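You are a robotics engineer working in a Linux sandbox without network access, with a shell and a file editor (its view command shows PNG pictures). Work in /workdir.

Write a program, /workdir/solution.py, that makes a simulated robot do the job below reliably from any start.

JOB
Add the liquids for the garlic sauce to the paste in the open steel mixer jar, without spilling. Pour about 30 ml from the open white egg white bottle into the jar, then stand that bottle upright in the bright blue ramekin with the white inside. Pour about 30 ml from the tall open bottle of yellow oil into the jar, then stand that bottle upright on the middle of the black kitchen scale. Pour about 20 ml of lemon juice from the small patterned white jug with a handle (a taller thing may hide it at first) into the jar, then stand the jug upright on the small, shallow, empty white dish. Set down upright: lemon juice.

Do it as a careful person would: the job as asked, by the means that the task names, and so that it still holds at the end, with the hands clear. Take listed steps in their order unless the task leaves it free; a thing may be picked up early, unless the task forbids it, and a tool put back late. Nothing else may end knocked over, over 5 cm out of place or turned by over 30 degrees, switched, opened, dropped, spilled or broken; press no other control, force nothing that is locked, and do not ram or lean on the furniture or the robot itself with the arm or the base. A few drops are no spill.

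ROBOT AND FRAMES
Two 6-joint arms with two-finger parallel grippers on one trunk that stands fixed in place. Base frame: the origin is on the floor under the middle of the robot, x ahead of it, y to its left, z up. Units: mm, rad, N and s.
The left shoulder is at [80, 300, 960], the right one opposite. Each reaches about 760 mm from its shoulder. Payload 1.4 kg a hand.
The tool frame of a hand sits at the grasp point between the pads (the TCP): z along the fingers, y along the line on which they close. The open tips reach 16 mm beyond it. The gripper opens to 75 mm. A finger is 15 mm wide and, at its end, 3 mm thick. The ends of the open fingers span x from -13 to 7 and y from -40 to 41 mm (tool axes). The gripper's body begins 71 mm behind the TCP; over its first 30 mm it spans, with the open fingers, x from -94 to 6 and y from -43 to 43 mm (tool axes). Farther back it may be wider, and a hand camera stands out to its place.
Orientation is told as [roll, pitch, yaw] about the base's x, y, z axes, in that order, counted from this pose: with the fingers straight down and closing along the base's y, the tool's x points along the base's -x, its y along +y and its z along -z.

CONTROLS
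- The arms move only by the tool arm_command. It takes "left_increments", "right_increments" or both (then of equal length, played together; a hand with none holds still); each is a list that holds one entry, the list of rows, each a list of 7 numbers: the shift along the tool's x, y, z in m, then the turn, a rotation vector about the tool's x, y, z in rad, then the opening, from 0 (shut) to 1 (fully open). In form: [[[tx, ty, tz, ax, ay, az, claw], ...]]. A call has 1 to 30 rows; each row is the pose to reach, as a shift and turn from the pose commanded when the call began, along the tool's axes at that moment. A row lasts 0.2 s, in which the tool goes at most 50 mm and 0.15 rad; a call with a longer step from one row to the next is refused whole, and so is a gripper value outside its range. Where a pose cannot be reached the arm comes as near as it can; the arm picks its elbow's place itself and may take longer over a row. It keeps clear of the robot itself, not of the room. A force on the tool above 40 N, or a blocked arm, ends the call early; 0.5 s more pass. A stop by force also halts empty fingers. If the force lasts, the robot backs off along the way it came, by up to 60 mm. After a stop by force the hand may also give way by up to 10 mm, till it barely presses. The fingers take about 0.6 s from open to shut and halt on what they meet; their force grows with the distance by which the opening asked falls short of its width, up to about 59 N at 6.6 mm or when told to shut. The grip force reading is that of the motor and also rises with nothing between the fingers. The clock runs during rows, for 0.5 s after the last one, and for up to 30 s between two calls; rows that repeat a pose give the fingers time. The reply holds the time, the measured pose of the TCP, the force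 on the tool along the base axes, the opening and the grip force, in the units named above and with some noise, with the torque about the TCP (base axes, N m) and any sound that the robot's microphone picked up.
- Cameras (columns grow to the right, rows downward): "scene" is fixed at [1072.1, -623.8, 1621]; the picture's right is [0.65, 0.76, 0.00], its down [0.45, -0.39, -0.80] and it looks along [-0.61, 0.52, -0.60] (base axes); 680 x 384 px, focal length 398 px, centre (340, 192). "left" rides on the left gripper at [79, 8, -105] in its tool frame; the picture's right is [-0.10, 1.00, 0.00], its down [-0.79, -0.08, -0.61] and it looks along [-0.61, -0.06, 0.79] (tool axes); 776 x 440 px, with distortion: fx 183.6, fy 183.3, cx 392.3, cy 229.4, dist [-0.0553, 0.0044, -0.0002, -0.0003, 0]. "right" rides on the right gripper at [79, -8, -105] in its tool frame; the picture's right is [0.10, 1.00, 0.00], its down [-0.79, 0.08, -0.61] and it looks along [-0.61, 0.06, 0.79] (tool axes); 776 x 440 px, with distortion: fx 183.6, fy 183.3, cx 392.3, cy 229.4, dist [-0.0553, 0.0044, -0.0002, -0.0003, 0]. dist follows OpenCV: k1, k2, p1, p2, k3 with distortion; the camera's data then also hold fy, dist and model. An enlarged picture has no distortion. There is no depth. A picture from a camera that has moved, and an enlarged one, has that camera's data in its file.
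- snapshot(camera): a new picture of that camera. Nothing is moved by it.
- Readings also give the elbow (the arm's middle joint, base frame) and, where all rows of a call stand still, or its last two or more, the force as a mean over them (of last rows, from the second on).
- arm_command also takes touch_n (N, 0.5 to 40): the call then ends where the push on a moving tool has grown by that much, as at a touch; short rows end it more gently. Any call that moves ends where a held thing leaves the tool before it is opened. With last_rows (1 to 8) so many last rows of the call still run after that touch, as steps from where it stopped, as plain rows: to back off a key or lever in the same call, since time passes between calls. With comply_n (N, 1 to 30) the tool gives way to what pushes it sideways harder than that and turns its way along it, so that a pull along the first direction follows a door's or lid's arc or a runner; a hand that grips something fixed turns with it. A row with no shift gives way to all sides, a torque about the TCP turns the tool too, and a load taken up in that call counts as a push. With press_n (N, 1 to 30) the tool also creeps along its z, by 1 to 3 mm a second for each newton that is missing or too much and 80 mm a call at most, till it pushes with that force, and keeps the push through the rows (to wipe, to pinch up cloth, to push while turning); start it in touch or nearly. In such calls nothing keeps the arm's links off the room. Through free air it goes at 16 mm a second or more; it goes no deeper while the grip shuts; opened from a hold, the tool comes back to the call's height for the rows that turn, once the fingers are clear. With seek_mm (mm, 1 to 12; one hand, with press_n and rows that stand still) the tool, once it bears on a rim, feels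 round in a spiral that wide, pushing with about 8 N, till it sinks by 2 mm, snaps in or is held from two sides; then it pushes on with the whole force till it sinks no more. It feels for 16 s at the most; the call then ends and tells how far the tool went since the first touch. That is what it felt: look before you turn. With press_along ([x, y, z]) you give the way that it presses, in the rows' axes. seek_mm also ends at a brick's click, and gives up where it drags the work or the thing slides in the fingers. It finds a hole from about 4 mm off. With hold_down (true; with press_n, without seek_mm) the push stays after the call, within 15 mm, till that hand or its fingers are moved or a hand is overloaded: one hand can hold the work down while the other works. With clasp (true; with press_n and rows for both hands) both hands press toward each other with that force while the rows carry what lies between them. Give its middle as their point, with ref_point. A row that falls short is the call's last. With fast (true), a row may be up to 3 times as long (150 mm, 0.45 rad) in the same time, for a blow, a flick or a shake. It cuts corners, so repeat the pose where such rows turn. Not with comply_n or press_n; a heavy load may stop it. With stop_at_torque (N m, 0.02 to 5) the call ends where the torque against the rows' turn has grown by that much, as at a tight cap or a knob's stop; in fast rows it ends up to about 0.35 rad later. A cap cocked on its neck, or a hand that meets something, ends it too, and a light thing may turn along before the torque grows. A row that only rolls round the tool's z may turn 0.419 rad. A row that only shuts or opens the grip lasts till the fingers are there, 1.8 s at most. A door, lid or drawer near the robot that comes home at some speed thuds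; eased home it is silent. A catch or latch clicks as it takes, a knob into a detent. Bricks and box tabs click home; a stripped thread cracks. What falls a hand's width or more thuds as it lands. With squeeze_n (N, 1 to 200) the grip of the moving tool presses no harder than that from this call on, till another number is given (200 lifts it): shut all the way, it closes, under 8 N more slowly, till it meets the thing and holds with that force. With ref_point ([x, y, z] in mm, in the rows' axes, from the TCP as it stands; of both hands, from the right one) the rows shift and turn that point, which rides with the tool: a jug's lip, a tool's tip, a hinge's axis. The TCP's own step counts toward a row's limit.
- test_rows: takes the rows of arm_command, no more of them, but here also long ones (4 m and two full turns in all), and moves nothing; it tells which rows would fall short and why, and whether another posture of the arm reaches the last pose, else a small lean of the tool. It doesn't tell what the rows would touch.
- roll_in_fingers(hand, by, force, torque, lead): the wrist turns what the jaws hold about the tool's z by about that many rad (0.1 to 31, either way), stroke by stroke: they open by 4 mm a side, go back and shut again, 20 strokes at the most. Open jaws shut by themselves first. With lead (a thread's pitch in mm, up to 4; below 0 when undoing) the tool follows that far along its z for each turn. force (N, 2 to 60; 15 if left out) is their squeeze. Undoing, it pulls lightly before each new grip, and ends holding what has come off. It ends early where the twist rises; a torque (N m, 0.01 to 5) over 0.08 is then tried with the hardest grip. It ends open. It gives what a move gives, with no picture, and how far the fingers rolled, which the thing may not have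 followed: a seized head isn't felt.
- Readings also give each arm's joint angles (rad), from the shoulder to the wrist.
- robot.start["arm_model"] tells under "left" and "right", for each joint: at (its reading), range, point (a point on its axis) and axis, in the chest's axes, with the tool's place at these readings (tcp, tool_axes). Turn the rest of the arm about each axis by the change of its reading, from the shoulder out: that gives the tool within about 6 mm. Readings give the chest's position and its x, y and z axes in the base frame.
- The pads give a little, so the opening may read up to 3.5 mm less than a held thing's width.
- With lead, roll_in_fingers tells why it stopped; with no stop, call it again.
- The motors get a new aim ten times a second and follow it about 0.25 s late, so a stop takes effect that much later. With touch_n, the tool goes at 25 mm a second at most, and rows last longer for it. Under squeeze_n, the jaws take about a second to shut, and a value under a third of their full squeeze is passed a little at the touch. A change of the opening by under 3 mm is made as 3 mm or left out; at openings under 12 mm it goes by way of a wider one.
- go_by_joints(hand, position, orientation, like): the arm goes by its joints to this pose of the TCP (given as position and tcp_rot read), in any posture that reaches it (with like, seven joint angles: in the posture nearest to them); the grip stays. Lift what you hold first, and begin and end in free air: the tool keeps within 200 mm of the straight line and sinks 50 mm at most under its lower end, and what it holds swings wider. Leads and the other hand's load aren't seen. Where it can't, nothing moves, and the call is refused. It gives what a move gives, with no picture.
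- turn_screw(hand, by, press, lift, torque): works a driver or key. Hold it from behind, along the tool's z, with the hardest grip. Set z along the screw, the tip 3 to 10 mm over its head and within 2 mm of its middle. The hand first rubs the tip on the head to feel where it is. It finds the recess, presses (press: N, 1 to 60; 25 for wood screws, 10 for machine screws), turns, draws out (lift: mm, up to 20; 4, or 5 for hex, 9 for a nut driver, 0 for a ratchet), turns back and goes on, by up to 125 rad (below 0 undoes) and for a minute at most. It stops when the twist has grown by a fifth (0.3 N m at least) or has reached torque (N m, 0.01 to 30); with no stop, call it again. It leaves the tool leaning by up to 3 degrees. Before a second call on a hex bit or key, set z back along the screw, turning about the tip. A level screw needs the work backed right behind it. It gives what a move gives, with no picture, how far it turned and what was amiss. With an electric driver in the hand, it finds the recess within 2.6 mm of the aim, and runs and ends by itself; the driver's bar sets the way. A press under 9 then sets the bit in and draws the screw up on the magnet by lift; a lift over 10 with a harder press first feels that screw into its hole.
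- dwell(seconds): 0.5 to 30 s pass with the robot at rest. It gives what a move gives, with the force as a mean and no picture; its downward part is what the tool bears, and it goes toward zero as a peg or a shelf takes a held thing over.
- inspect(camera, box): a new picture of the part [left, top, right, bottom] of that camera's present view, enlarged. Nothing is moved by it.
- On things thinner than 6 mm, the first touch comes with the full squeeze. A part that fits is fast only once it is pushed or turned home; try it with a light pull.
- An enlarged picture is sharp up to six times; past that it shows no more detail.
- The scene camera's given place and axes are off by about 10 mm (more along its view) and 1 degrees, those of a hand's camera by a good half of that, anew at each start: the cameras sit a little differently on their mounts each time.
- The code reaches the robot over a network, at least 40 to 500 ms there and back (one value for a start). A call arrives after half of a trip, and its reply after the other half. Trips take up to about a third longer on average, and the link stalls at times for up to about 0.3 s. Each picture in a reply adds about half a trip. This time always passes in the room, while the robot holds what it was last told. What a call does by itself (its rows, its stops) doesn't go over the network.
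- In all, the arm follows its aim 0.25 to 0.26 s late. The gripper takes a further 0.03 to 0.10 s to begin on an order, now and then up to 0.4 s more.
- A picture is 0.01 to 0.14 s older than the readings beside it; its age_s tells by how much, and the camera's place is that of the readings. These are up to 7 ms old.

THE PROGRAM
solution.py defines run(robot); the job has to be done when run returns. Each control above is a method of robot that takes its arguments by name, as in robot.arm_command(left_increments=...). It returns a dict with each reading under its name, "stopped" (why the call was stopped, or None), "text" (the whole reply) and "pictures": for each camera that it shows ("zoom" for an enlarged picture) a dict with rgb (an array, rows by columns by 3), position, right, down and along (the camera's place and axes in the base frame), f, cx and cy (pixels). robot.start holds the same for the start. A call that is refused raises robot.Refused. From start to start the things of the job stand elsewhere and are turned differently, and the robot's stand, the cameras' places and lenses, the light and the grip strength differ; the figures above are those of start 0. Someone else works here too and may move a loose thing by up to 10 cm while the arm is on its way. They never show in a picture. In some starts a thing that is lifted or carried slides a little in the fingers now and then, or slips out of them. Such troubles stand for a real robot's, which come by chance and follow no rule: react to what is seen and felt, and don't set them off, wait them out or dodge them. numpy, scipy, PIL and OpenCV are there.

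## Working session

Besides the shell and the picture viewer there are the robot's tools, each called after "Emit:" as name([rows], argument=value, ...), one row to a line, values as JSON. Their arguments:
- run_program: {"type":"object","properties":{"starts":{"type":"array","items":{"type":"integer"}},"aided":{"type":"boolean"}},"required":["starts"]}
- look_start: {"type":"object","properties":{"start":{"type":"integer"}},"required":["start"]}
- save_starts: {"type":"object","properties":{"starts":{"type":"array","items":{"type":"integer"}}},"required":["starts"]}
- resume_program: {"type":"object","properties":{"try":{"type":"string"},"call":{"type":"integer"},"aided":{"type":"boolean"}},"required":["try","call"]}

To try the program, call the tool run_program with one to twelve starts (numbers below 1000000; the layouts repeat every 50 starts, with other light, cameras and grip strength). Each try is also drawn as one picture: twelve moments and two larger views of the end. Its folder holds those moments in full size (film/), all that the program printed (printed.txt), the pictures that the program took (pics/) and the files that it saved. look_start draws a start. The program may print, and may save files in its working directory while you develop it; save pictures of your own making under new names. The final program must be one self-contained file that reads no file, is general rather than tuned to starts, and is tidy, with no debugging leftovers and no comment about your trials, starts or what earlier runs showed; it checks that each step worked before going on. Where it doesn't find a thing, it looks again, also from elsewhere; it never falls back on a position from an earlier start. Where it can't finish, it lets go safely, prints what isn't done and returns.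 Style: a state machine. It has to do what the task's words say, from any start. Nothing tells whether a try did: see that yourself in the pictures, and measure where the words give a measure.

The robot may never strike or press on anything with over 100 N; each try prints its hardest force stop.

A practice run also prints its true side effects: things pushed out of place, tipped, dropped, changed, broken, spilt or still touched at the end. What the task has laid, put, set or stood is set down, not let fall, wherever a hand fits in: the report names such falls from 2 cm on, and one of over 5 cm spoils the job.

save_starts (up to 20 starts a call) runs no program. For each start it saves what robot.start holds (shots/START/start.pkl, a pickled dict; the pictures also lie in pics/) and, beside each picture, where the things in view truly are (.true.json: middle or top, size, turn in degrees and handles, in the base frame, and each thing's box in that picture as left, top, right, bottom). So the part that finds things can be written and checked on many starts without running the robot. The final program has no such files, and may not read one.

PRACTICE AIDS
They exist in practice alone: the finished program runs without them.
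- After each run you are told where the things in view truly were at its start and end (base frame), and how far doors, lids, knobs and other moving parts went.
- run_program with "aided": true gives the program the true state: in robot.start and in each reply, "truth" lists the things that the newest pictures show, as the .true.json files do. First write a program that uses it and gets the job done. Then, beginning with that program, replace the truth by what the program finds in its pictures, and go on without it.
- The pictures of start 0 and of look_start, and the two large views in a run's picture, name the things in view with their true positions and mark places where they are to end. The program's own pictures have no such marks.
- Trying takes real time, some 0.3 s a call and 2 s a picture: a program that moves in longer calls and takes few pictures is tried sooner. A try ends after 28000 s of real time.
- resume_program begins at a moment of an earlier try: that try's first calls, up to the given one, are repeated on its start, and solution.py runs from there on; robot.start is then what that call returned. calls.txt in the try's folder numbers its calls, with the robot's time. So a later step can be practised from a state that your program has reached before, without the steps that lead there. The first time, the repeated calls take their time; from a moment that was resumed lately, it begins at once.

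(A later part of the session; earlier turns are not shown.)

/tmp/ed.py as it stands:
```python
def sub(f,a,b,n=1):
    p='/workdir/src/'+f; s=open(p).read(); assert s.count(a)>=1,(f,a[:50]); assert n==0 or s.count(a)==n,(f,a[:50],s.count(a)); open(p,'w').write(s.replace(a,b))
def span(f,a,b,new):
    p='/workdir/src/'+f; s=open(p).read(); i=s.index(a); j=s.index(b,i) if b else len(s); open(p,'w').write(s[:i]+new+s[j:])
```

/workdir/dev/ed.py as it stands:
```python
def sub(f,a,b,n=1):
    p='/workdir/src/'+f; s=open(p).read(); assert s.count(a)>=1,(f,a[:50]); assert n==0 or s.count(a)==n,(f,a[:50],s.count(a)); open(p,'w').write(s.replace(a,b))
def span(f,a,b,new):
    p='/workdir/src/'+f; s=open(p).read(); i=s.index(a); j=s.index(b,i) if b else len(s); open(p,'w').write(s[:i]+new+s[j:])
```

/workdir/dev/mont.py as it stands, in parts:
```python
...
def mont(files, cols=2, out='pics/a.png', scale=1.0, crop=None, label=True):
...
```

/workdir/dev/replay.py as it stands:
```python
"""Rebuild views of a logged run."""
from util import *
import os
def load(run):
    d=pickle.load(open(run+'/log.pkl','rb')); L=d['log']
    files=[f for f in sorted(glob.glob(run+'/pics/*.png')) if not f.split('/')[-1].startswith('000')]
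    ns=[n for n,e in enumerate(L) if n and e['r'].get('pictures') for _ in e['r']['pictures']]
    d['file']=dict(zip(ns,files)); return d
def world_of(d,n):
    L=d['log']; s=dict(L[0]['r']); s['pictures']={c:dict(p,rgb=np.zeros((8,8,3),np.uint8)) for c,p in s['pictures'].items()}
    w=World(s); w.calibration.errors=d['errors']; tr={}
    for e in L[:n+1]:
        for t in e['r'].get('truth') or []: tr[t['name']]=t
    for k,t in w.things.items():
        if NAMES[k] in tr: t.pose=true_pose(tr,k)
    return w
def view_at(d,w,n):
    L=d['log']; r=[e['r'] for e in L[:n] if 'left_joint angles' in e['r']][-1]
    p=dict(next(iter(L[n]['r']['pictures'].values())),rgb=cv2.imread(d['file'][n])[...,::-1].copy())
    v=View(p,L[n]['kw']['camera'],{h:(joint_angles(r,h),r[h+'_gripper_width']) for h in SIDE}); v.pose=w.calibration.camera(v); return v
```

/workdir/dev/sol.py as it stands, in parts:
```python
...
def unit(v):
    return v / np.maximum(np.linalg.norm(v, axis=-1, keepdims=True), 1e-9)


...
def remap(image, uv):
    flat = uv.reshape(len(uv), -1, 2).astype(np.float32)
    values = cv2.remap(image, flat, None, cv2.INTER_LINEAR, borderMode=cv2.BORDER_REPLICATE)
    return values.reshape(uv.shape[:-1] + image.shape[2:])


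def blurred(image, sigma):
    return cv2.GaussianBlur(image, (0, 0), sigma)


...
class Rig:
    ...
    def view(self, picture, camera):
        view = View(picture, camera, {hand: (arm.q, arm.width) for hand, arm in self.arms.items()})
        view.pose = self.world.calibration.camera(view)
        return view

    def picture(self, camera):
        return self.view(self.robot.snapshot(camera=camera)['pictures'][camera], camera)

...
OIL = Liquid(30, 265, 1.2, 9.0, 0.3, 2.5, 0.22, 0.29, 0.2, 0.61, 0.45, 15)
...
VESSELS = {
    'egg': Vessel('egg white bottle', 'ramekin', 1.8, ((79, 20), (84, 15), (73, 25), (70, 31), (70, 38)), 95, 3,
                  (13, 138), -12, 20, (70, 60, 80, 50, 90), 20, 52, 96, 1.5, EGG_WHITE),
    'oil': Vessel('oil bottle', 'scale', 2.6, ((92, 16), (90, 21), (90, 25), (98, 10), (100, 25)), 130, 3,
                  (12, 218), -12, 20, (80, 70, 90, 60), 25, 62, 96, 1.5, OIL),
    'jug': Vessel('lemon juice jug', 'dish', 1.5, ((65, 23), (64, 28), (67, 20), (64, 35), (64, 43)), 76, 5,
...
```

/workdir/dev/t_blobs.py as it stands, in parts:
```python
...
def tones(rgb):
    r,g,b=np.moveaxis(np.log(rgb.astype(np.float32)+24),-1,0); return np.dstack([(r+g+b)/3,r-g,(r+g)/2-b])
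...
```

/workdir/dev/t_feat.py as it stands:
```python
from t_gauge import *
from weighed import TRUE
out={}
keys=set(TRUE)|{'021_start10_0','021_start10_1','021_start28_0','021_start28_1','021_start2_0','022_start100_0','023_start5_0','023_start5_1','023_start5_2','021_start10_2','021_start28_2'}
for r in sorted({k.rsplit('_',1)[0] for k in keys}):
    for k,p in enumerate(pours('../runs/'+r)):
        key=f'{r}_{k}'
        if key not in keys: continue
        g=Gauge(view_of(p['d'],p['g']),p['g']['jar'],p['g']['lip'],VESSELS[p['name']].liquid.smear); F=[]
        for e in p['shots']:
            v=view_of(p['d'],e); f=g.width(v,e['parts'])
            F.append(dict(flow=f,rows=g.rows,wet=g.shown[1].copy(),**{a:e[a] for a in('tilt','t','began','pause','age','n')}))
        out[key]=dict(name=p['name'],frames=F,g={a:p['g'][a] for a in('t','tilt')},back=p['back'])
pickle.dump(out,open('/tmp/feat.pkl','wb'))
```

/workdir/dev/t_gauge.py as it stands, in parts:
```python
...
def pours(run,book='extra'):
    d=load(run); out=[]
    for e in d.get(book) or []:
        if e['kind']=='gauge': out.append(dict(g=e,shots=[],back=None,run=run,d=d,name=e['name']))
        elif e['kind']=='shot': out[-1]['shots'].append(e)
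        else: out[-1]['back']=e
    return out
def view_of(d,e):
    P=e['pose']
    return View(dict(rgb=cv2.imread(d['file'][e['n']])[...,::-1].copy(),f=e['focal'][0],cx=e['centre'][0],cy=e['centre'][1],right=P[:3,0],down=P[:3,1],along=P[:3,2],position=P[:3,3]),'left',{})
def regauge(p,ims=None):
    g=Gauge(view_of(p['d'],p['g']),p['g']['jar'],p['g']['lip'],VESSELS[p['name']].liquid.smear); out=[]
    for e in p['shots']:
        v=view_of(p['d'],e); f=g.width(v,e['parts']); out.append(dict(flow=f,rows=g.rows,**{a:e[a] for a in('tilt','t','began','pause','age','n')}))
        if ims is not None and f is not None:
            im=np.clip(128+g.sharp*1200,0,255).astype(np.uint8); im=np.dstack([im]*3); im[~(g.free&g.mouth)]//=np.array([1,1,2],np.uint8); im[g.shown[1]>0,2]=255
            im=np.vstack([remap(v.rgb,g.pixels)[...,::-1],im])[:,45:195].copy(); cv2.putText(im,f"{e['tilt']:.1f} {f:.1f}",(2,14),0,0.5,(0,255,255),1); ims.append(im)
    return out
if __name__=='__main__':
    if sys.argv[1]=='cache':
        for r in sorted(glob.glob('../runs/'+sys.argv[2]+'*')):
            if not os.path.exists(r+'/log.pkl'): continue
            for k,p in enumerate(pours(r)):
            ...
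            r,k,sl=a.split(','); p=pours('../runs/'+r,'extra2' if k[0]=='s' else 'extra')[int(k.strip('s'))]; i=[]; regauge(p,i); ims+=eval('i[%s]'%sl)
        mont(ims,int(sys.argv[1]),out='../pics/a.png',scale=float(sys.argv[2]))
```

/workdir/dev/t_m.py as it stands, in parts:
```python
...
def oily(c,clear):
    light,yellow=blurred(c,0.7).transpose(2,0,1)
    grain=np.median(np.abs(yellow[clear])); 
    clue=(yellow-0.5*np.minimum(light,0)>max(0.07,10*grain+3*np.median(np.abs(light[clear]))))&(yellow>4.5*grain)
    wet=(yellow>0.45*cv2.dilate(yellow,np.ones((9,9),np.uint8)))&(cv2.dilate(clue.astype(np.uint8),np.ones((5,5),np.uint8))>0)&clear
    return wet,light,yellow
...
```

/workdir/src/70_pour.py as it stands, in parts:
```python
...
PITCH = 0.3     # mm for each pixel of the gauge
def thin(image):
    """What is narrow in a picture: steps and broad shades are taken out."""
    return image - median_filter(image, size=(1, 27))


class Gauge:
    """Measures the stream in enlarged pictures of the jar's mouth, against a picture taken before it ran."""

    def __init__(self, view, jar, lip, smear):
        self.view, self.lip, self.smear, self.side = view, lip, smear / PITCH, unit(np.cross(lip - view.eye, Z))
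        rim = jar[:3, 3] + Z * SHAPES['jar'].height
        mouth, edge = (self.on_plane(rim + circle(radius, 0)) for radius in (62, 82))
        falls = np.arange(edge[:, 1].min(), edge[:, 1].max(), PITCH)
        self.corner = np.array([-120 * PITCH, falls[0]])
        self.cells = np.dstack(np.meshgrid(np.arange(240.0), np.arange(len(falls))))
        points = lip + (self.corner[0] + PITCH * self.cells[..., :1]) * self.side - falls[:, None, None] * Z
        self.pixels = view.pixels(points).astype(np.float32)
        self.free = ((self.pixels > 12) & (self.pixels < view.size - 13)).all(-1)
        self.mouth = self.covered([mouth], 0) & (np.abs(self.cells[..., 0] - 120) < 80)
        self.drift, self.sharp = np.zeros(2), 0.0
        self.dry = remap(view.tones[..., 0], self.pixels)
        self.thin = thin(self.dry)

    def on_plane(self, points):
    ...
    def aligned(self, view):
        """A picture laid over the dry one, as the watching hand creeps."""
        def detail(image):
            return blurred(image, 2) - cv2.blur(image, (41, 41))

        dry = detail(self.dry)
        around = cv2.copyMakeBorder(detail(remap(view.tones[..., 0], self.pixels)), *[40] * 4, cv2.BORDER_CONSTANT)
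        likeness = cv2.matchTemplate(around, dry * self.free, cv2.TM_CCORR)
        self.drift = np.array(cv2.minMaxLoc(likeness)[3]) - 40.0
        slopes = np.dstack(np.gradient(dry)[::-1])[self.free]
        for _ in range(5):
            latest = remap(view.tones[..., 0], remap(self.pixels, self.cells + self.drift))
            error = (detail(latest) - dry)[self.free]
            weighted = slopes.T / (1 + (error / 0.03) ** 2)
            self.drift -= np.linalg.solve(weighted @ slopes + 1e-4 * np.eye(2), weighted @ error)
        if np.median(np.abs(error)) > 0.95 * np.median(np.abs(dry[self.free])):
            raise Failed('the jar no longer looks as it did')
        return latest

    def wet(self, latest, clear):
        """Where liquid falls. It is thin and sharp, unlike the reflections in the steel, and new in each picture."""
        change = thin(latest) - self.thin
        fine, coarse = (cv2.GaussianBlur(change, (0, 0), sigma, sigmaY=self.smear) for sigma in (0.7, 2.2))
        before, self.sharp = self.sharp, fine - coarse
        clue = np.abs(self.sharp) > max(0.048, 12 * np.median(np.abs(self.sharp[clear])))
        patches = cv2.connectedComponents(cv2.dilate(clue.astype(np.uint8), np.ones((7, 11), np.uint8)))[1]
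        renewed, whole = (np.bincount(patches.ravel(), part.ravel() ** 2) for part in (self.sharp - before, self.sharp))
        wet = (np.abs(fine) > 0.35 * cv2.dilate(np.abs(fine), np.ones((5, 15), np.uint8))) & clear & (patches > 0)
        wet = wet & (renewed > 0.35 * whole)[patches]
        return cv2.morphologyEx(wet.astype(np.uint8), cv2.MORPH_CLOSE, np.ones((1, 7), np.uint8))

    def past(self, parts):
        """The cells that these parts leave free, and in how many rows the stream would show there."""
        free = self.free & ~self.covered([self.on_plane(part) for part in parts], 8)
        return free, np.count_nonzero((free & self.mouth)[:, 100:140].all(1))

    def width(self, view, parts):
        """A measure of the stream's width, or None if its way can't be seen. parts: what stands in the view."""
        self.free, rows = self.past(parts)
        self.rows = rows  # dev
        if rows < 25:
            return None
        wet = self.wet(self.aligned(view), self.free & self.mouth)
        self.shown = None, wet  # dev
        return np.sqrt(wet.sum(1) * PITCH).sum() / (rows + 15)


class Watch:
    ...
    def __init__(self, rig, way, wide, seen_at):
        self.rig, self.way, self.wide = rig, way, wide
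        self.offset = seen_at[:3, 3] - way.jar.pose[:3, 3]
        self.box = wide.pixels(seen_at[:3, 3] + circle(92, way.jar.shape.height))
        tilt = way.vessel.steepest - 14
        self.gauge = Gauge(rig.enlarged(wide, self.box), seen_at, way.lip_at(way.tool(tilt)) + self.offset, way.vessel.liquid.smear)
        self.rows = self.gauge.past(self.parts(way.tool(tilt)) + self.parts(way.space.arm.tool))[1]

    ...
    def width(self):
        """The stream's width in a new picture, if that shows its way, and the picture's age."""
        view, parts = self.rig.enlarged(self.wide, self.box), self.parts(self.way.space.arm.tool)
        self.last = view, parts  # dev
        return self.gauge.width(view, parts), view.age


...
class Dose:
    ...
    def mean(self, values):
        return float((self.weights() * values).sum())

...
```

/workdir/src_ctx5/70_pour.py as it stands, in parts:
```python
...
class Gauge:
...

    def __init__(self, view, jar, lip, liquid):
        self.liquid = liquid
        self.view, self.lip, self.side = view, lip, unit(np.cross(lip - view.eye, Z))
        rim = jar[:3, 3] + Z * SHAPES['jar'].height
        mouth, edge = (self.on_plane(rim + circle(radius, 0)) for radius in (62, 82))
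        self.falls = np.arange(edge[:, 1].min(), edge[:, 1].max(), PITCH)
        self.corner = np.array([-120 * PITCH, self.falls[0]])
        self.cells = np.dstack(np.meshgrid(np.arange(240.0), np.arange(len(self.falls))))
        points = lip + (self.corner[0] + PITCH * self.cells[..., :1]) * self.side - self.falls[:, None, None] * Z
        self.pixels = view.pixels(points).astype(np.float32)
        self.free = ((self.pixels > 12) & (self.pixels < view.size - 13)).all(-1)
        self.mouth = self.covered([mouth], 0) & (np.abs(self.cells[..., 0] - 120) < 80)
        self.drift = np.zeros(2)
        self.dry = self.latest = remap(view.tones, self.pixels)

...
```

View /workdir/pics/a.png

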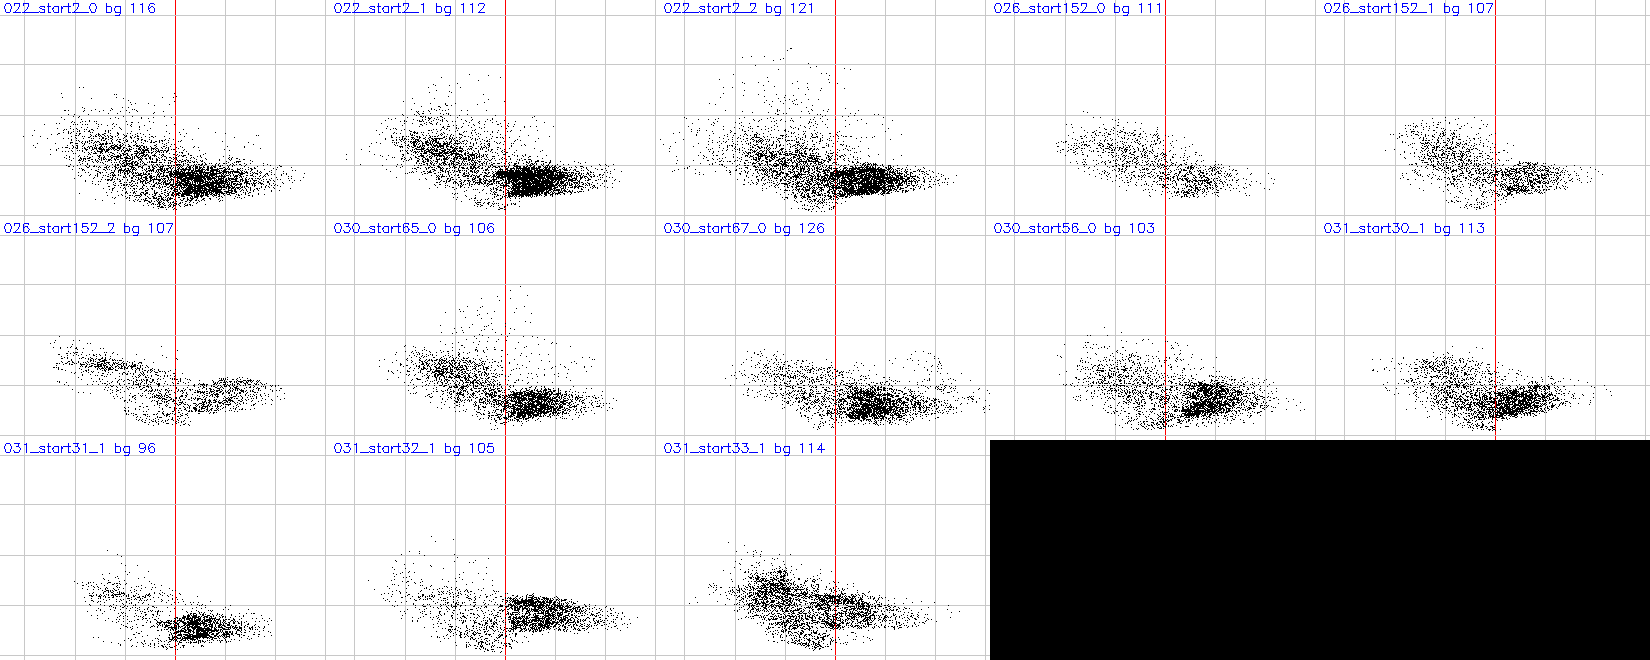

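```bash
cd /workdir/dev; python3 - <<'E'
from ed import *
f='70_pour.py'
sub(f,"median_filter(image, size=(1, 27))","median_filter(image, size=(1, 27, 1))")
sub(f,"def __init__(self, view, jar, lip, smear):\n        self.view, self.lip, self.smear, self.side = view, lip, smear / PITCH, unit(np.cross(lip - view.eye, Z))",
"def __init__(self, view, jar, lip, liquid):\n        self.view, self.lip, self.liquid, self.side = view, lip, liquid, unit(np.cross(lip - view.eye, Z))")
sub(f,"""        self.dry = remap(view.tones[..., 0], self.pixels)
        self.thin = thin(self.dry)
""","""        self.dry = remap(view.tones[..., 0], self.pixels)
        self.thin = thin(remap(view.tones, self.pixels)[..., ::2])
""")
sub(f,'''"""A picture laid over the dry one, as the watching hand creeps."""''','''"""A picture's lightness and yellowness, laid over the dry one, as the watching hand creeps."""''')
sub(f,"""            latest = remap(view.tones[..., 0], remap(self.pixels, self.cells + self.drift))
            error = (detail(latest) - dry)[self.free]
""","""            latest = remap(view.tones, remap(self.pixels, self.cells + self.drift))[..., ::2]
            error = (detail(latest[..., 0]) - dry)[self.free]
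""")
sub(f,'''    def wet(self, latest, clear):
        """Where liquid falls. It is thin and sharp, unlike the reflections in the steel, and new in each picture."""
        change = thin(latest) - self.thin
        fine, coarse = (cv2.GaussianBlur(change, (0, 0), sigma, sigmaY=self.smear) for sigma in (0.7, 2.2))
''','''    def wet(self, change, clear):
        """Where liquid falls. It is thin and sharp, unlike the reflections in the steel, and new in each picture."""
        fine, coarse = (cv2.GaussianBlur(change[..., 0], (0, 0), sigma, sigmaY=self.liquid.smear / PITCH) for sigma in (0.7, 2.2))
''')
sub(f,'''    def past(self, parts):''','''    def oily(self, change, clear):
        """How much oil each cell holds. It is yellow; its single drops are pale and hold far less than its dark clumps."""
        light, yellow = np.moveaxis(blurred(change, 0.7), -1, 0)
        grain = np.median(np.abs(yellow[clear]))
        clue = (yellow - 0.5 * np.minimum(light, 0) > max(0.07, 10 * grain + 3 * np.median(np.abs(light[clear])))) & (yellow > 4.5 * grain)
        near = cv2.dilate((clue & clear).astype(np.uint8), np.ones((5, 5), np.uint8)) > 0
        wet = near & clear & (yellow > 0.45 * cv2.dilate(yellow, np.ones((9, 9), np.uint8)))
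        self.light, self.yellow = light, yellow  # dev
        return wet * np.where(light < -0.03, 1, 0.02)

    def past(self, parts):''')
sub(f,"wet = self.wet(self.aligned(view), self.free & self.mouth)","wet = (self.oily if self.liquid is OIL else self.wet)(thin(self.aligned(view)) - self.thin, self.free & self.mouth)")
sub(f,"way.vessel.liquid.smear)","way.vessel.liquid)")
E
sed -i "s/VESSELS\[p\['name'\]\].liquid.smear/VESSELS[p['name']].liquid/" t_gauge.py t_feat.py
python3 build.py; cat > t_oilall.py <<'E'
from t_gauge import *
import multiprocessing as mp
def one(r):
    out=[]
    for k,p in enumerate(pours(r)):
        if p['name']!='oil' or not p['shots'] or 'age' not in p['shots'][0]: continue
        g=Gauge(view_of(p['d'],p['g']),p['g']['jar'],p['g']['lip'],OIL); ws=[]; pts=[]
        for e in p['shots']:
            w=g.width(view_of(p['d'],e),e['parts']); ws.append(w)
            if w: m=g.shown[1]>0; pts.append(np.c_[g.light[m],g.yellow[m]])
        print(r[8:],k,p['g'].get('camera'),'rows',g.rows,'bg',round(np.exp(g.dry[g.free&g.mouth].mean())-24),' '.join('-' if w is None else '.' if w==0 else '%d'%round(100*w) for w in ws),flush=True)
        pts=np.vstack(pts+[np.zeros((1,2))]); im=np.full((150,330,3),255,np.uint8); im[:,175]=(0,0,255)
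        im[np.clip(145-pts[:,1]*250,0,149).astype(int),np.clip((pts[:,0]+.7)*250,0,329).astype(int)]=0
        cv2.putText(im,r[8:]+f' {k}',(3,12),0,.45,(255,0,0),1); out.append(im)
    return out
if __name__=='__main__':
    R=[r for a in sys.argv[1:] for r in sorted(glob.glob('../runs/'+a+'*')) if os.path.exists(r+'/log.pkl')]
    with mp.Pool(2) as P: mont(sum(P.map(one,R,1),[]),5,out='../pics/a.png')
E
python3 t_oilall.py 022_start2 025 026 027 029 030
```

```text
025_start61 1 None rows 151 bg 119 . . . . . 127 71 45 13 19 32 37 22
025_start8 1 None rows 213 bg 113 . . . . . . . 2 58 34 53 23 32 11 27 38 15 14 18 17 7
022_start2 0 None rows 205 bg 114 . . . . . . . . . . . . . 15 19 18 18 39 14 11 4 14 37 10 22 8 11 6 9 9 6 7 18
026_start152 0 left rows 206 bg 109 . . . . . . 14 5 6 20 16 21
026_start152 1 left rows 203 bg 105 . . . . . . . . 30 8 8 28 26 13 10
022_start2 1 None rows 204 bg 110 . . . . . . . . . . . . . . . . 11 11 5 3 4 8 12 30 31 36 23 24 6 15 17 7 8 6 5 1 6 5 14 8
026_start152 2 left rows 204 bg 105 . . . . . . . . . . 49 22 15 3 17
026_start25 1 left rows 139 bg 127 . . . . . . 12 33 18 12 6 25 7 21 6 4
022_start2 2 None rows 201 bg 119 . . . . . . . . . . . . . . . . . . . . 7 . 1 8 12 7 6 5 15 42 12 16 20 33 19 16 21 13 13 11 15 18 13 10
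027_start14 1 left rows 201 bg 105 . . . . . . . . . . . . . 2 8 16 26 7 10 19 10 6 37 17 18 13 18 4 7
027_start16 1 left rows 115 bg 109 . . . . . . . . . . . . . . . 6 47 58 23 15 10 6 11 18 18 21 15 16 34 30 38
027_start15 1 left rows 218 bg 106 . . . . . . . . . . . . . 4 9 5 8 5 8 7 8 23 15 19 20 10 9 7
027_start18 1 left rows 231 bg 99 . . . . . . . . . . . . 7 12 11 13 16 5 . 10 4 9 4 10 13
027_start17 1 left rows 206 bg 95 . . . . . . . . . . . . . . . 1 17 17 23 21 16 19 12 13 13 15 9 5 14 22 31 25
027_start20 1 left rows 147 bg 109 . . . . . . . . . . 15 18 1 . 2 3 4 4 10 6 4 10 25 20 2
027_start21 1 left rows 240 bg 102 . . . . . . . . . . . 10 20 7 11 19 16 23 8 4 5 15 17 7
027_start4 1 left rows 212 bg 114 . . . . . . . . . . . . . 30 30 9 26 13 9 11 5 7 15 18 15 7 13 8
030_start24 1 left rows 109 bg 97 . . 2 3 11 8 9 4 4 10 . 10 2 24 32 13 8 17 9 4 9 9 8 3 6
030_start26 1 left rows 224 bg 88 . . . . . . . . 4 24 15 16 9 7 9 13 6 8 5 . 22 8 9 9 11 8 6 5 16 4
030_start56 0 left rows 204 bg 102 . . . . . . . . . . . 7 13 12 7 1 4 17 12 16 9 14 12 15 13 5 4 1
030_start65 0 left rows 207 bg 105 . . . . . . . . . . . . . . 3 5 7 1 11 9 . 11 8 21 16 16 16 18 16 8 16 11
030_start67 0 left rows 211 bg 123 . . . . . . . . . 11 6 3 7 4 7 10 12 9 6 9 17 8 23
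```

View /workdir/pics/a.png

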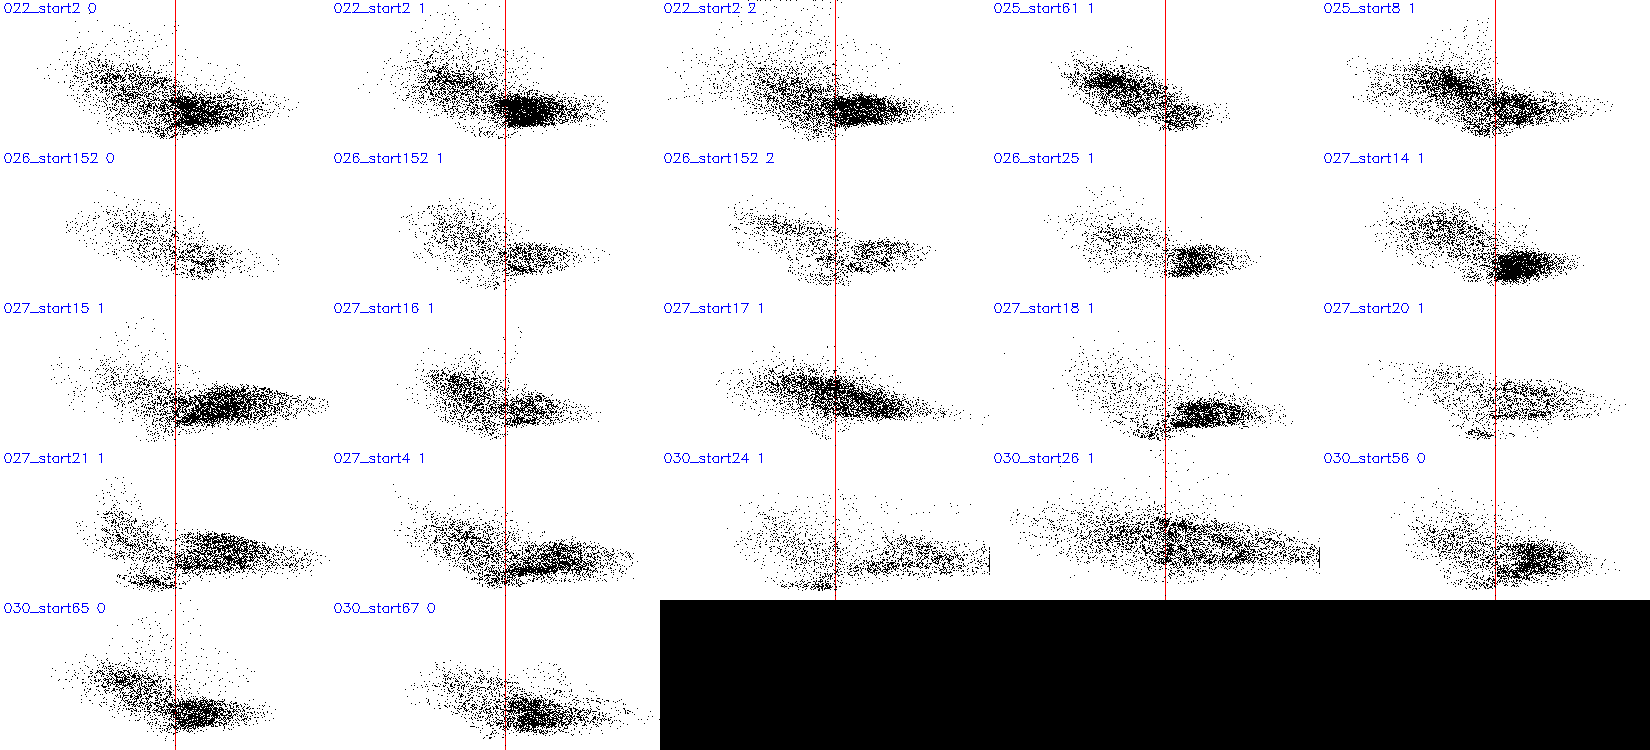

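```bash
cd /workdir/dev; cat > t_oilshow.py <<'E'
from t_gauge import *
ims=[]
for a in sys.argv[3:]:
    r,k,sl=a.split(','); p=pours('../runs/'+r)[int(k)]
    g=Gauge(view_of(p['d'],p['g']),p['g']['jar'],p['g']['lip'],OIL)
    for e in eval('p["shots"][%s]'%sl):
        v=view_of(p['d'],e); w=g.width(v,e['parts']); im=remap(v.rgb,remap(g.pixels,g.cells+g.drift))[...,::-1].copy(); m=g.shown[1]
        im2=im.copy(); im2[m>0]=(255,128,0); im2[m>.5]=(0,0,255); im2[~(g.free&g.mouth)]//=2
        x=int(np.clip(np.median(np.nonzero(m)[1]) if m.any() else 120,30,210)); o=np.hstack([im[:250,x-30:x+30],im2[:250,x-30:x+30]]).copy(); cv2.putText(o,'%d'%round(100*w),(2,12),0,.4,(0,255,255),1); ims.append(o)
mont(ims,int(sys.argv[1]),out='../pics/a.png',scale=float(sys.argv[2]))
E
python3 t_oilshow.py 10 1.5 027_start17,1,-10: 030_start26,1,-20:-10 030_start24,1,-14:-4
```

```text
(no output)
```

View /workdir/pics/a.png

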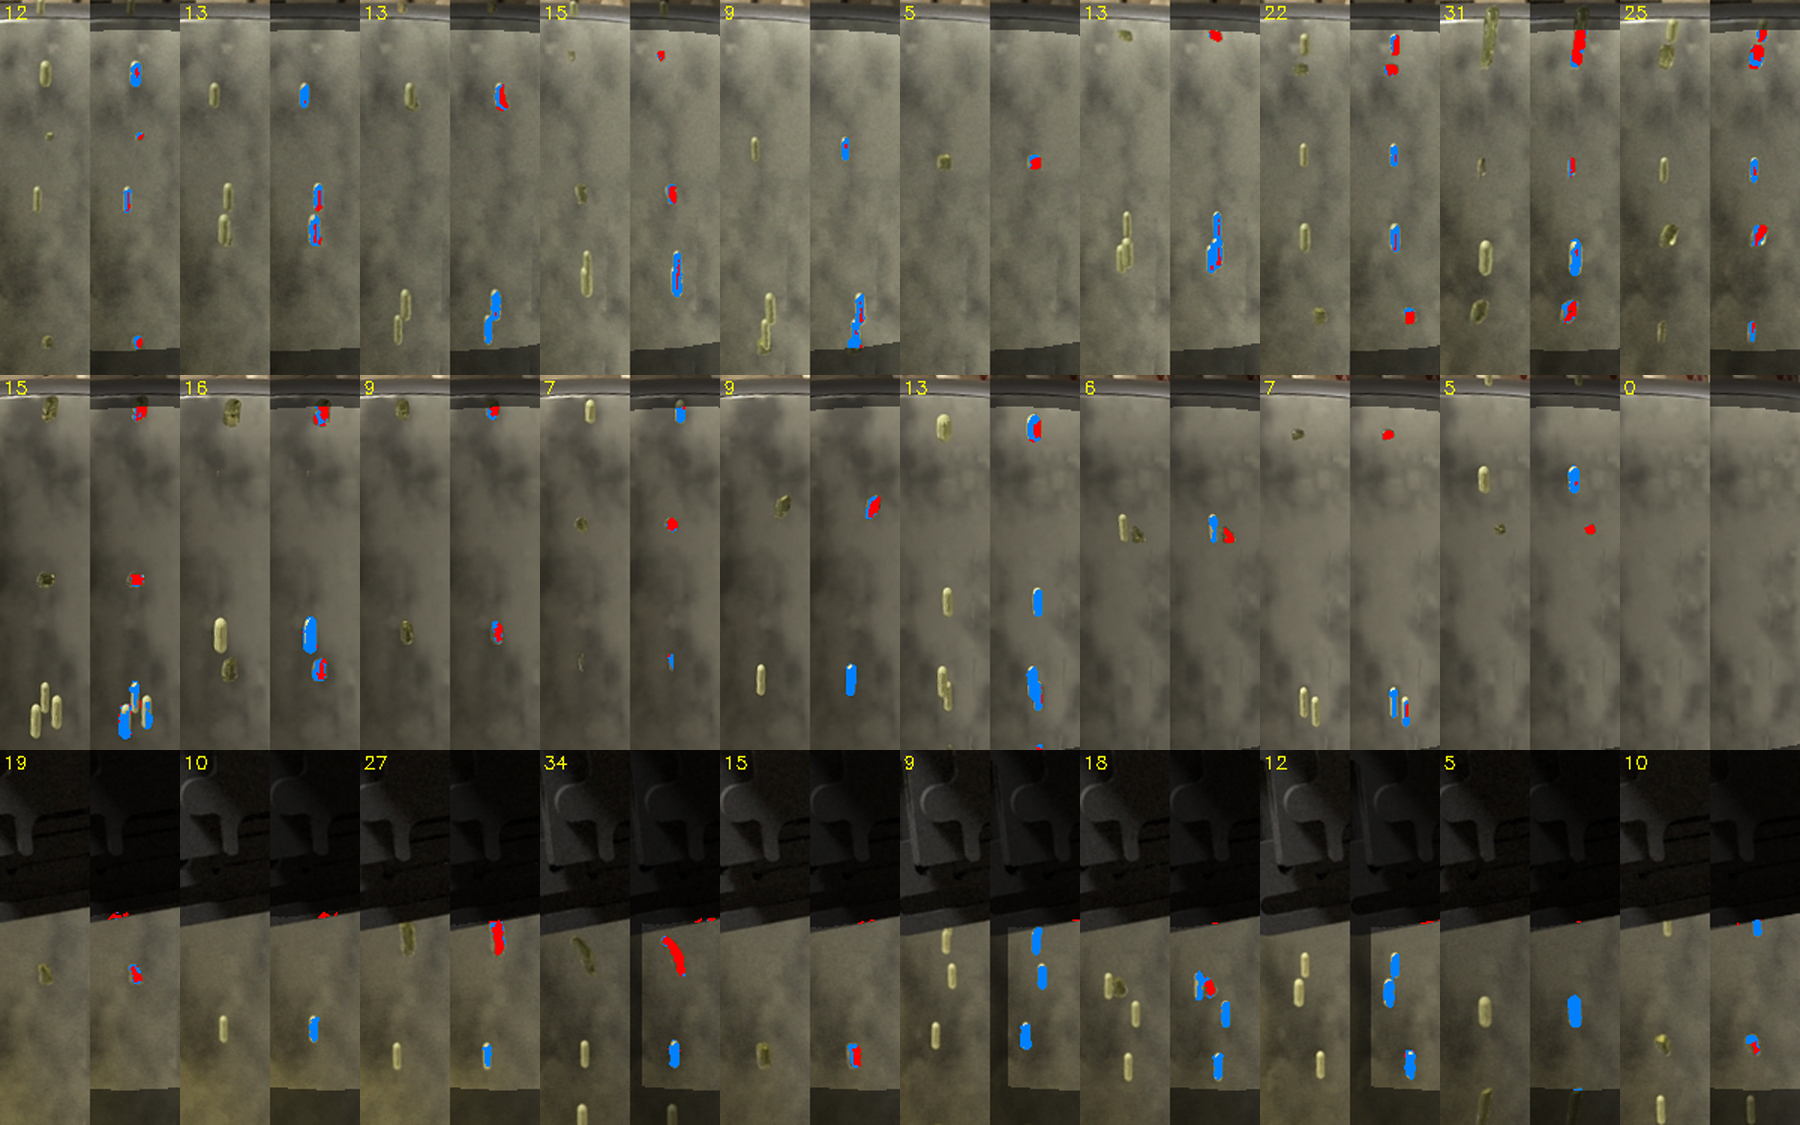

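```bash
cd /workdir/dev; python3 - <<'E'
from ed import *
f='70_pour.py'
span(f,"    def oily(self","    def past(self",'''    def oily(self, latest, clear):
        """How much oil each cell holds. It is yellow; its single drops are pale and hold far less than its dark clumps."""
        light, yellow = blurred(latest[..., 0] - self.thin, 0.7), blurred(latest[..., 1], 0.7)
        grain = np.median(np.abs(yellow[clear]))
        clue = clear & (yellow - 0.5 * np.clip(light, -0.1, 0) > max(0.08, 13 * grain)) & (yellow > 6 * grain)
        near = cv2.dilate(clue.astype(np.uint8), np.ones((5, 5), np.uint8)) > 0
        wet = near & clear & (yellow > 0.45 * cv2.dilate(yellow, np.ones((9, 9), np.uint8)))
        shade = blurred((light - 0.2 * yellow) * (near & clear), 2.5)
        self.light, self.yellow = blurred(light * near, 2.5) / (blurred(near * 1.0, 2.5) + 1e-6), yellow  # dev
        return wet * np.where(shade < 0, 1, 0.02)

''')
sub(f,"self.thin = thin(remap(view.tones, self.pixels)[..., ::2])","self.thin = thin(self.dry[..., None])[..., 0]")
sub(f,'''    def wet(self, change, clear):
        """Where liquid falls. It is thin and sharp, unlike the reflections in the steel, and new in each picture."""
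        fine, coarse = (cv2.GaussianBlur(change[..., 0], (0, 0)''','''    def wet(self, latest, clear):
        """Where liquid falls. It is thin and sharp, unlike the reflections in the steel, and new in each picture."""
        change = latest[..., 0] - self.thin
        fine, coarse = (cv2.GaussianBlur(change, (0, 0)''')
sub(f,"(thin(self.aligned(view)) - self.thin, self.free","(thin(self.aligned(view)), self.free")
E
python3 build.py; python3 t_oilall.py 022_start2 025 026 027 029 030; cp ../pics/a.png ../pics/b.png; python3 t_oilshow.py 10 1.5 027_start17,1,-10: 030_start26,1,-20:-10 030_start24,1,-14:-4
```

```text
025_start61 1 None rows 151 bg 119 . . . . . 138 78 51 18 19 38 40 22
025_start8 1 None rows 213 bg 113 . . . . . . . 2 69 38 57 26 39 11 34 40 16 15 21 19 9
022_start2 0 None rows 205 bg 114 . . . . . . . . . . . . . 16 20 22 21 42 15 14 5 16 42 11 29 11 13 8 10 12 7 8 20
026_start152 0 left rows 206 bg 109 . . . . . . 17 6 9 24 17 26
026_start152 1 left rows 203 bg 105 . . . . . . . . 34 8 9 32 30 14 14
026_start152 2 left rows 204 bg 105 . . . . . . . . . . 54 25 20 6 19
022_start2 1 None rows 204 bg 110 . . . . . . . . . . . . . . . . 15 13 5 3 5 8 13 33 35 37 26 28 7 16 25 7 10 9 5 1 6 7 18 8
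026_start25 1 left rows 139 bg 127 . . . . . . 12 36 20 12 8 27 8 23 8 4
027_start14 1 left rows 201 bg 105 . . . . . . . . . . . . . 1 8 16 29 7 9 24 14 6 39 19 18 15 20 6 9
022_start2 2 None rows 201 bg 119 . . . . . . . . . . . . . . . . . . . . 7 . 1 8 13 7 8 6 20 49 13 18 25 40 21 17 25 16 14 11 19 18 14 11
027_start15 1 left rows 218 bg 106 . . . . . . . . . . . . . 6 10 5 9 7 10 7 10 26 20 27 20 10 9 7
027_start16 1 left rows 115 bg 109 . . . . . . . . . . . . . . . 6 49 69 24 15 9 6 11 19 20 26 22 17 38 32 39
027_start18 1 left rows 231 bg 99 . . . . . . . . . . . . 7 16 13 14 19 5 . 12 4 9 4 11 15
027_start17 1 left rows 206 bg 95 . . . . . . . . . . . . . . . 1 19 23 27 22 17 19 14 13 11 13 7 6 13 23 33 27
027_start20 1 left rows 147 bg 109 . . . . . . . . . . 16 18 1 . 2 4 6 4 10 7 5 11 27 24 2
027_start21 1 left rows 240 bg 102 . . . . . . . . . . . 10 24 8 11 21 16 25 8 4 5 15 18 7
027_start4 1 left rows 212 bg 114 . . . . . . . . . . . . . 33 33 10 28 14 13 12 5 8 15 21 19 8 16 9
030_start24 1 left rows 109 bg 97 . . 3 3 14 12 12 3 5 14 . 14 2 26 32 17 8 19 8 4 9 9 10 6 7
030_start26 1 left rows 224 bg 88 . . . . . . . . 4 27 15 18 13 9 11 18 5 7 5 . 24 12 12 9 11 11 7 5 17 4
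030_start56 0 left rows 204 bg 102 . . . . . . . . . . . 8 18 13 10 1 4 20 12 18 10 17 13 15 16 7 4 1
030_start67 0 left rows 211 bg 123 . . . . . . . . . 12 6 6 8 4 7 10 16 12 6 11 18 9 33
030_start65 0 left rows 207 bg 105 . . . . . . . . . . . . . . 3 5 8 . 15 11 . 11 8 24 20 19 17 22 17 10 22 14
```

View /workdir/pics/b.png

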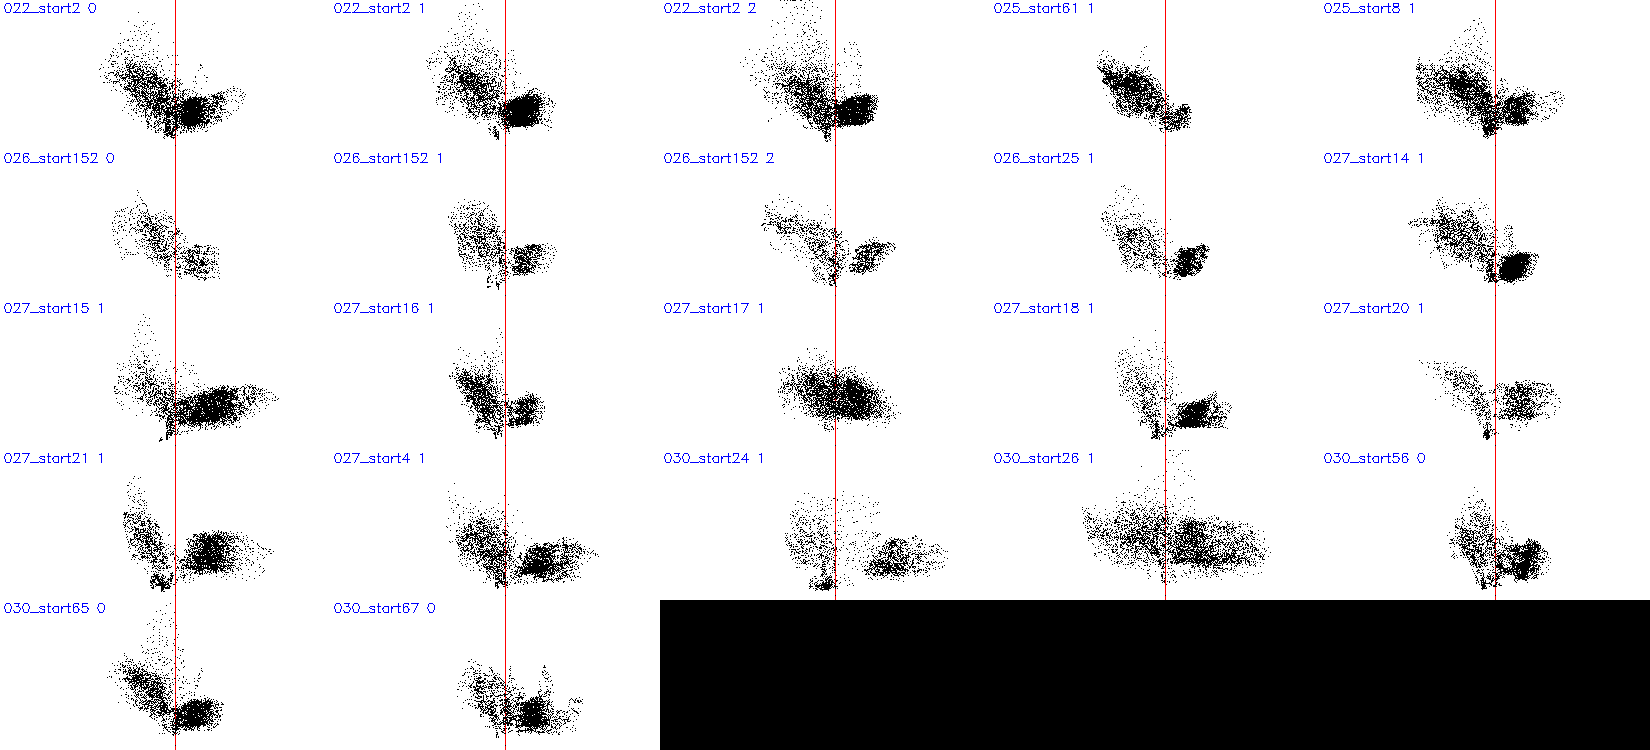

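View /workdir/pics/a.png

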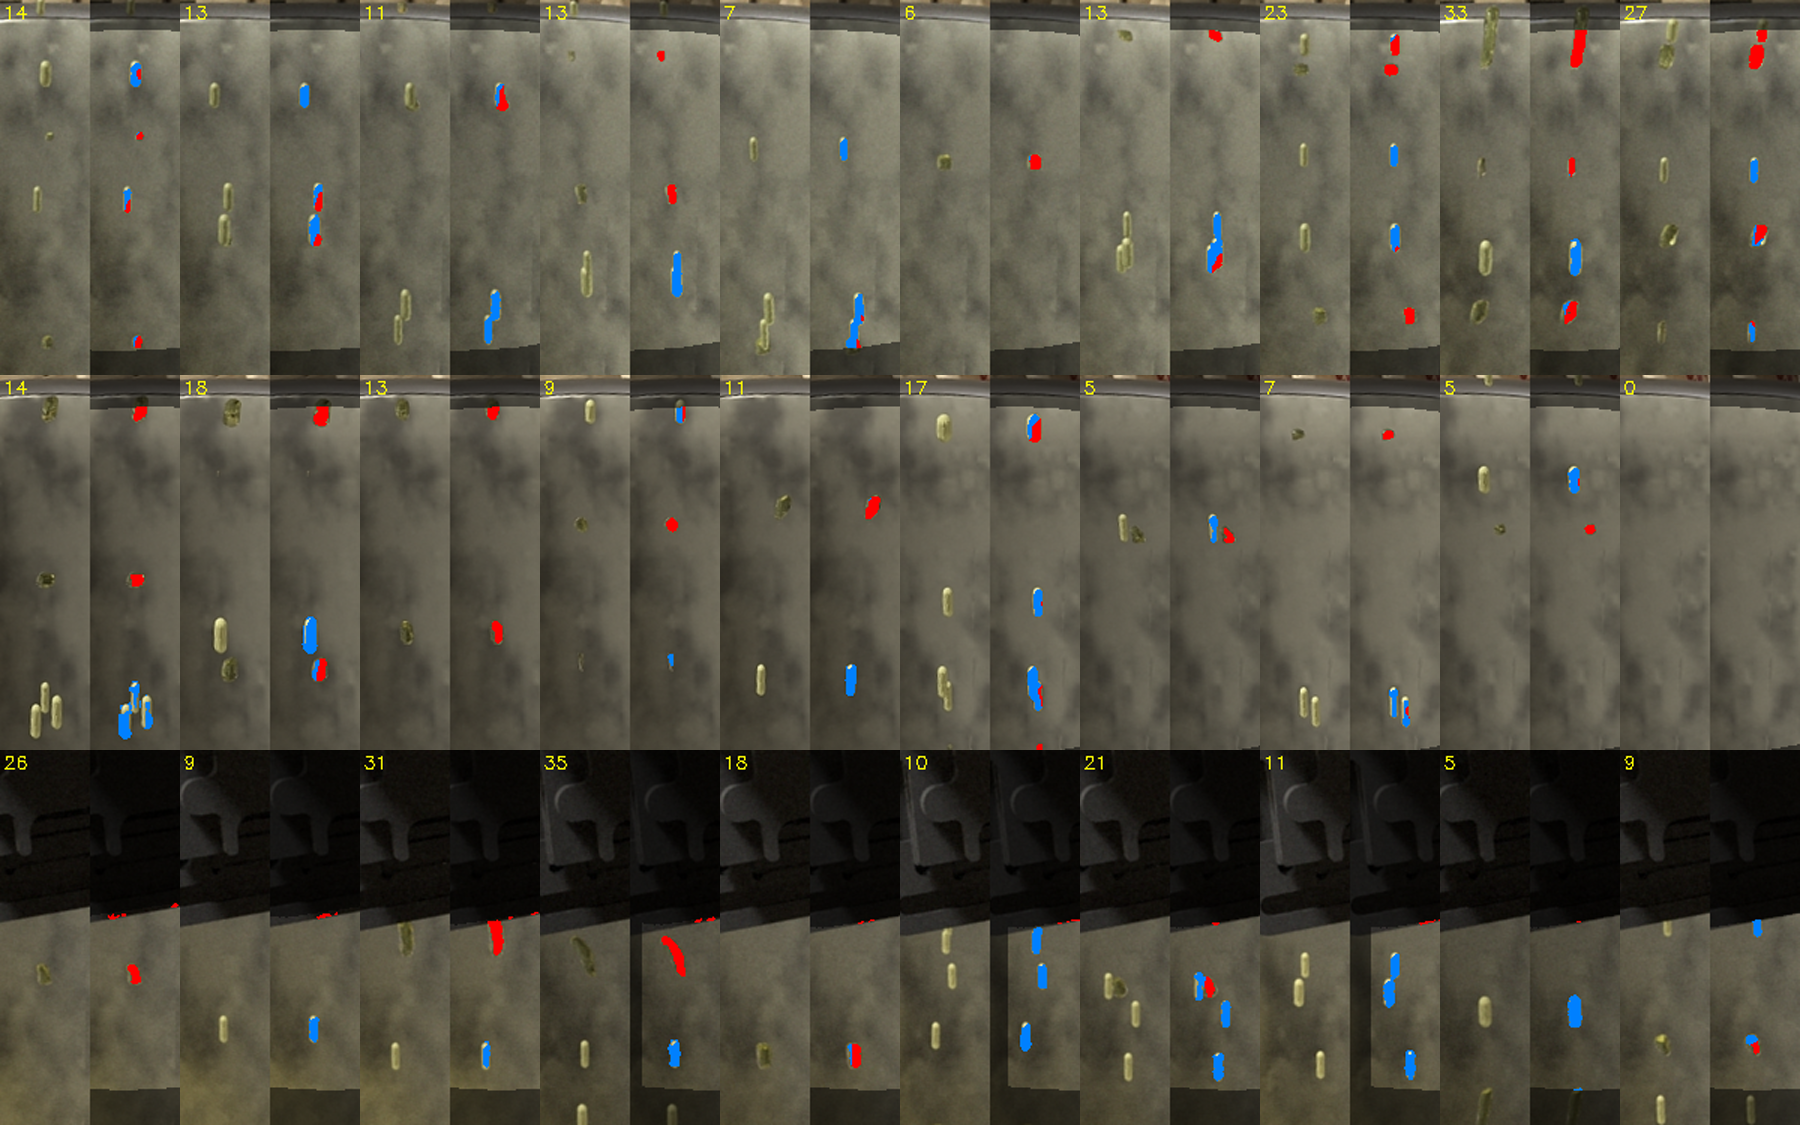

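```bash
cd /workdir/dev; python3 - <<'E'
from ed import *
f='70_pour.py'
sub(f,"median_filter(image, size=(1, 27, 1))","median_filter(image, size=(1, 27))")
span(f,"    def oily(self","    def past(self",'''    def oily(self, latest, clear):
        """How much oil each cell holds. It is yellow; its single drops are pale and hold far less than its dark clumps."""
        narrow = thin(latest[..., 0])
        light, yellow, behind = blurred(narrow - self.thin, 0.7), blurred(thin(latest[..., 2]), 0.7), latest[..., 0] - narrow
        clear = clear & (cv2.erode(behind, np.ones((9, 9), np.uint8)) > np.median(behind[clear]) - 0.6)
        grain = np.median(np.abs(yellow[clear]))
        clue = clear & (yellow - 0.5 * np.clip(light, -0.1, 0) > max(0.08, 13 * grain)) & (yellow > 6 * grain)
        near = clear & (cv2.dilate(clue.astype(np.uint8), np.ones((5, 5), np.uint8)) > 0)
        wet = near & (yellow > 0.45 * cv2.dilate(yellow, np.ones((9, 9), np.uint8)))
        self.light, self.yellow = blurred(light * near, 2.5) / (blurred(near * 1.0, 2.5) + 1e-6), yellow  # dev
        return wet * np.where(blurred(light * near, 2.5) < 0, 1, 0.02)

''')
sub(f,"self.thin = thin(self.dry[..., None])[..., 0]","self.thin = thin(self.dry)")
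sub(f,"change = latest[..., 0] - self.thin","change = thin(latest[..., 0]) - self.thin")
sub(f,"(thin(self.aligned(view)), self.free","(self.aligned(view), self.free")
sub(f,"self.cells + self.drift))[..., ::2]","self.cells + self.drift))")
sub(f,"A picture's lightness and yellowness, laid over the dry one,","A picture's tones, laid over the dry ones,")
E
python3 build.py; python3 t_oilall.py 022_start2 025 026 027 029 030 | grep -E "start(24|17|26|20|65)"; cat > t_feat2.py <<'E'
"""per-frame features of all logged pours -> cache/feat_<run>_<k>.pkl"""
from t_gauge import *
import multiprocessing as mp
def one(r):
    for k,p in enumerate(pours(r)):
        if p['name'] not in NAMES_ or not p['shots'] or 'age' not in p['shots'][0]: continue
        g=Gauge(view_of(p['d'],p['g']),p['g']['jar'],p['g']['lip'],VESSELS[p['name']].liquid); F=[]
        for e in p['shots']:
            try: w=g.width(view_of(p['d'],e),e['parts'])
            except Failed: w=None
            m=g.shown[1] if w is not None else np.zeros((1,1))
            F.append(dict(y=w,rows=g.rows,cells=np.argwhere(m>0).astype(np.int16),dark=m[m>0]>.5,clear=(g.free&g.mouth)[:,100:140].all(1),at=e.get('at',e['t']+min(.4*e['pause'],.6)-e['age']),**{a:e[a] for a in('tilt','t','began','pause','age','n')}))
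        pickle.dump(dict(name=p['name'],frames=F,top=g.corner[1],g={a:p['g'].get(a) for a in('t','tilt','camera')},back=p['back']),open(f'/workdir/cache/feat_{r[8:]}_{k}.pkl','wb'))
NAMES_=sys.argv[1].split(',')
if __name__=='__main__':
    R=[r for a in sys.argv[2:] for r in sorted(glob.glob('../runs/'+a+'*')) if os.path.exists(r+'/log.pkl')]
    with mp.Pool(2) as P: P.map(one,R,1)
E
time python3 t_feat2.py oil,egg,jug 020 022 023 025 026 027 030; ls ../cache/feat_* | wc -l
```

```text
027_start17 1 left rows 206 bg 95 . . . . . . . . . . . . . . . 1 15 21 25 21 15 13 7 10 10 13 5 6 10 21 32 23
027_start20 1 left rows 147 bg 109 . . . . . . . . . . 16 18 1 . 2 4 5 4 10 7 5 11 23 21 2
030_start24 1 left rows 109 bg 97 . . . . . . . . . 13 . 14 2 22 32 15 8 19 8 4 8 9 10 3 7
030_start26 1 left rows 224 bg 88 . . . . . . . . 4 26 14 17 12 8 10 14 5 6 5 . 24 10 10 9 11 9 7 5 17 4
030_start65 0 left rows 207 bg 105 . . . . . . . . . . . . . . 3 5 8 . 13 10 . 11 8 23 16 17 17 18 17 9 19 13
90
real	1m8.775s
user	2m11.753s
sys	0m1.772s
```

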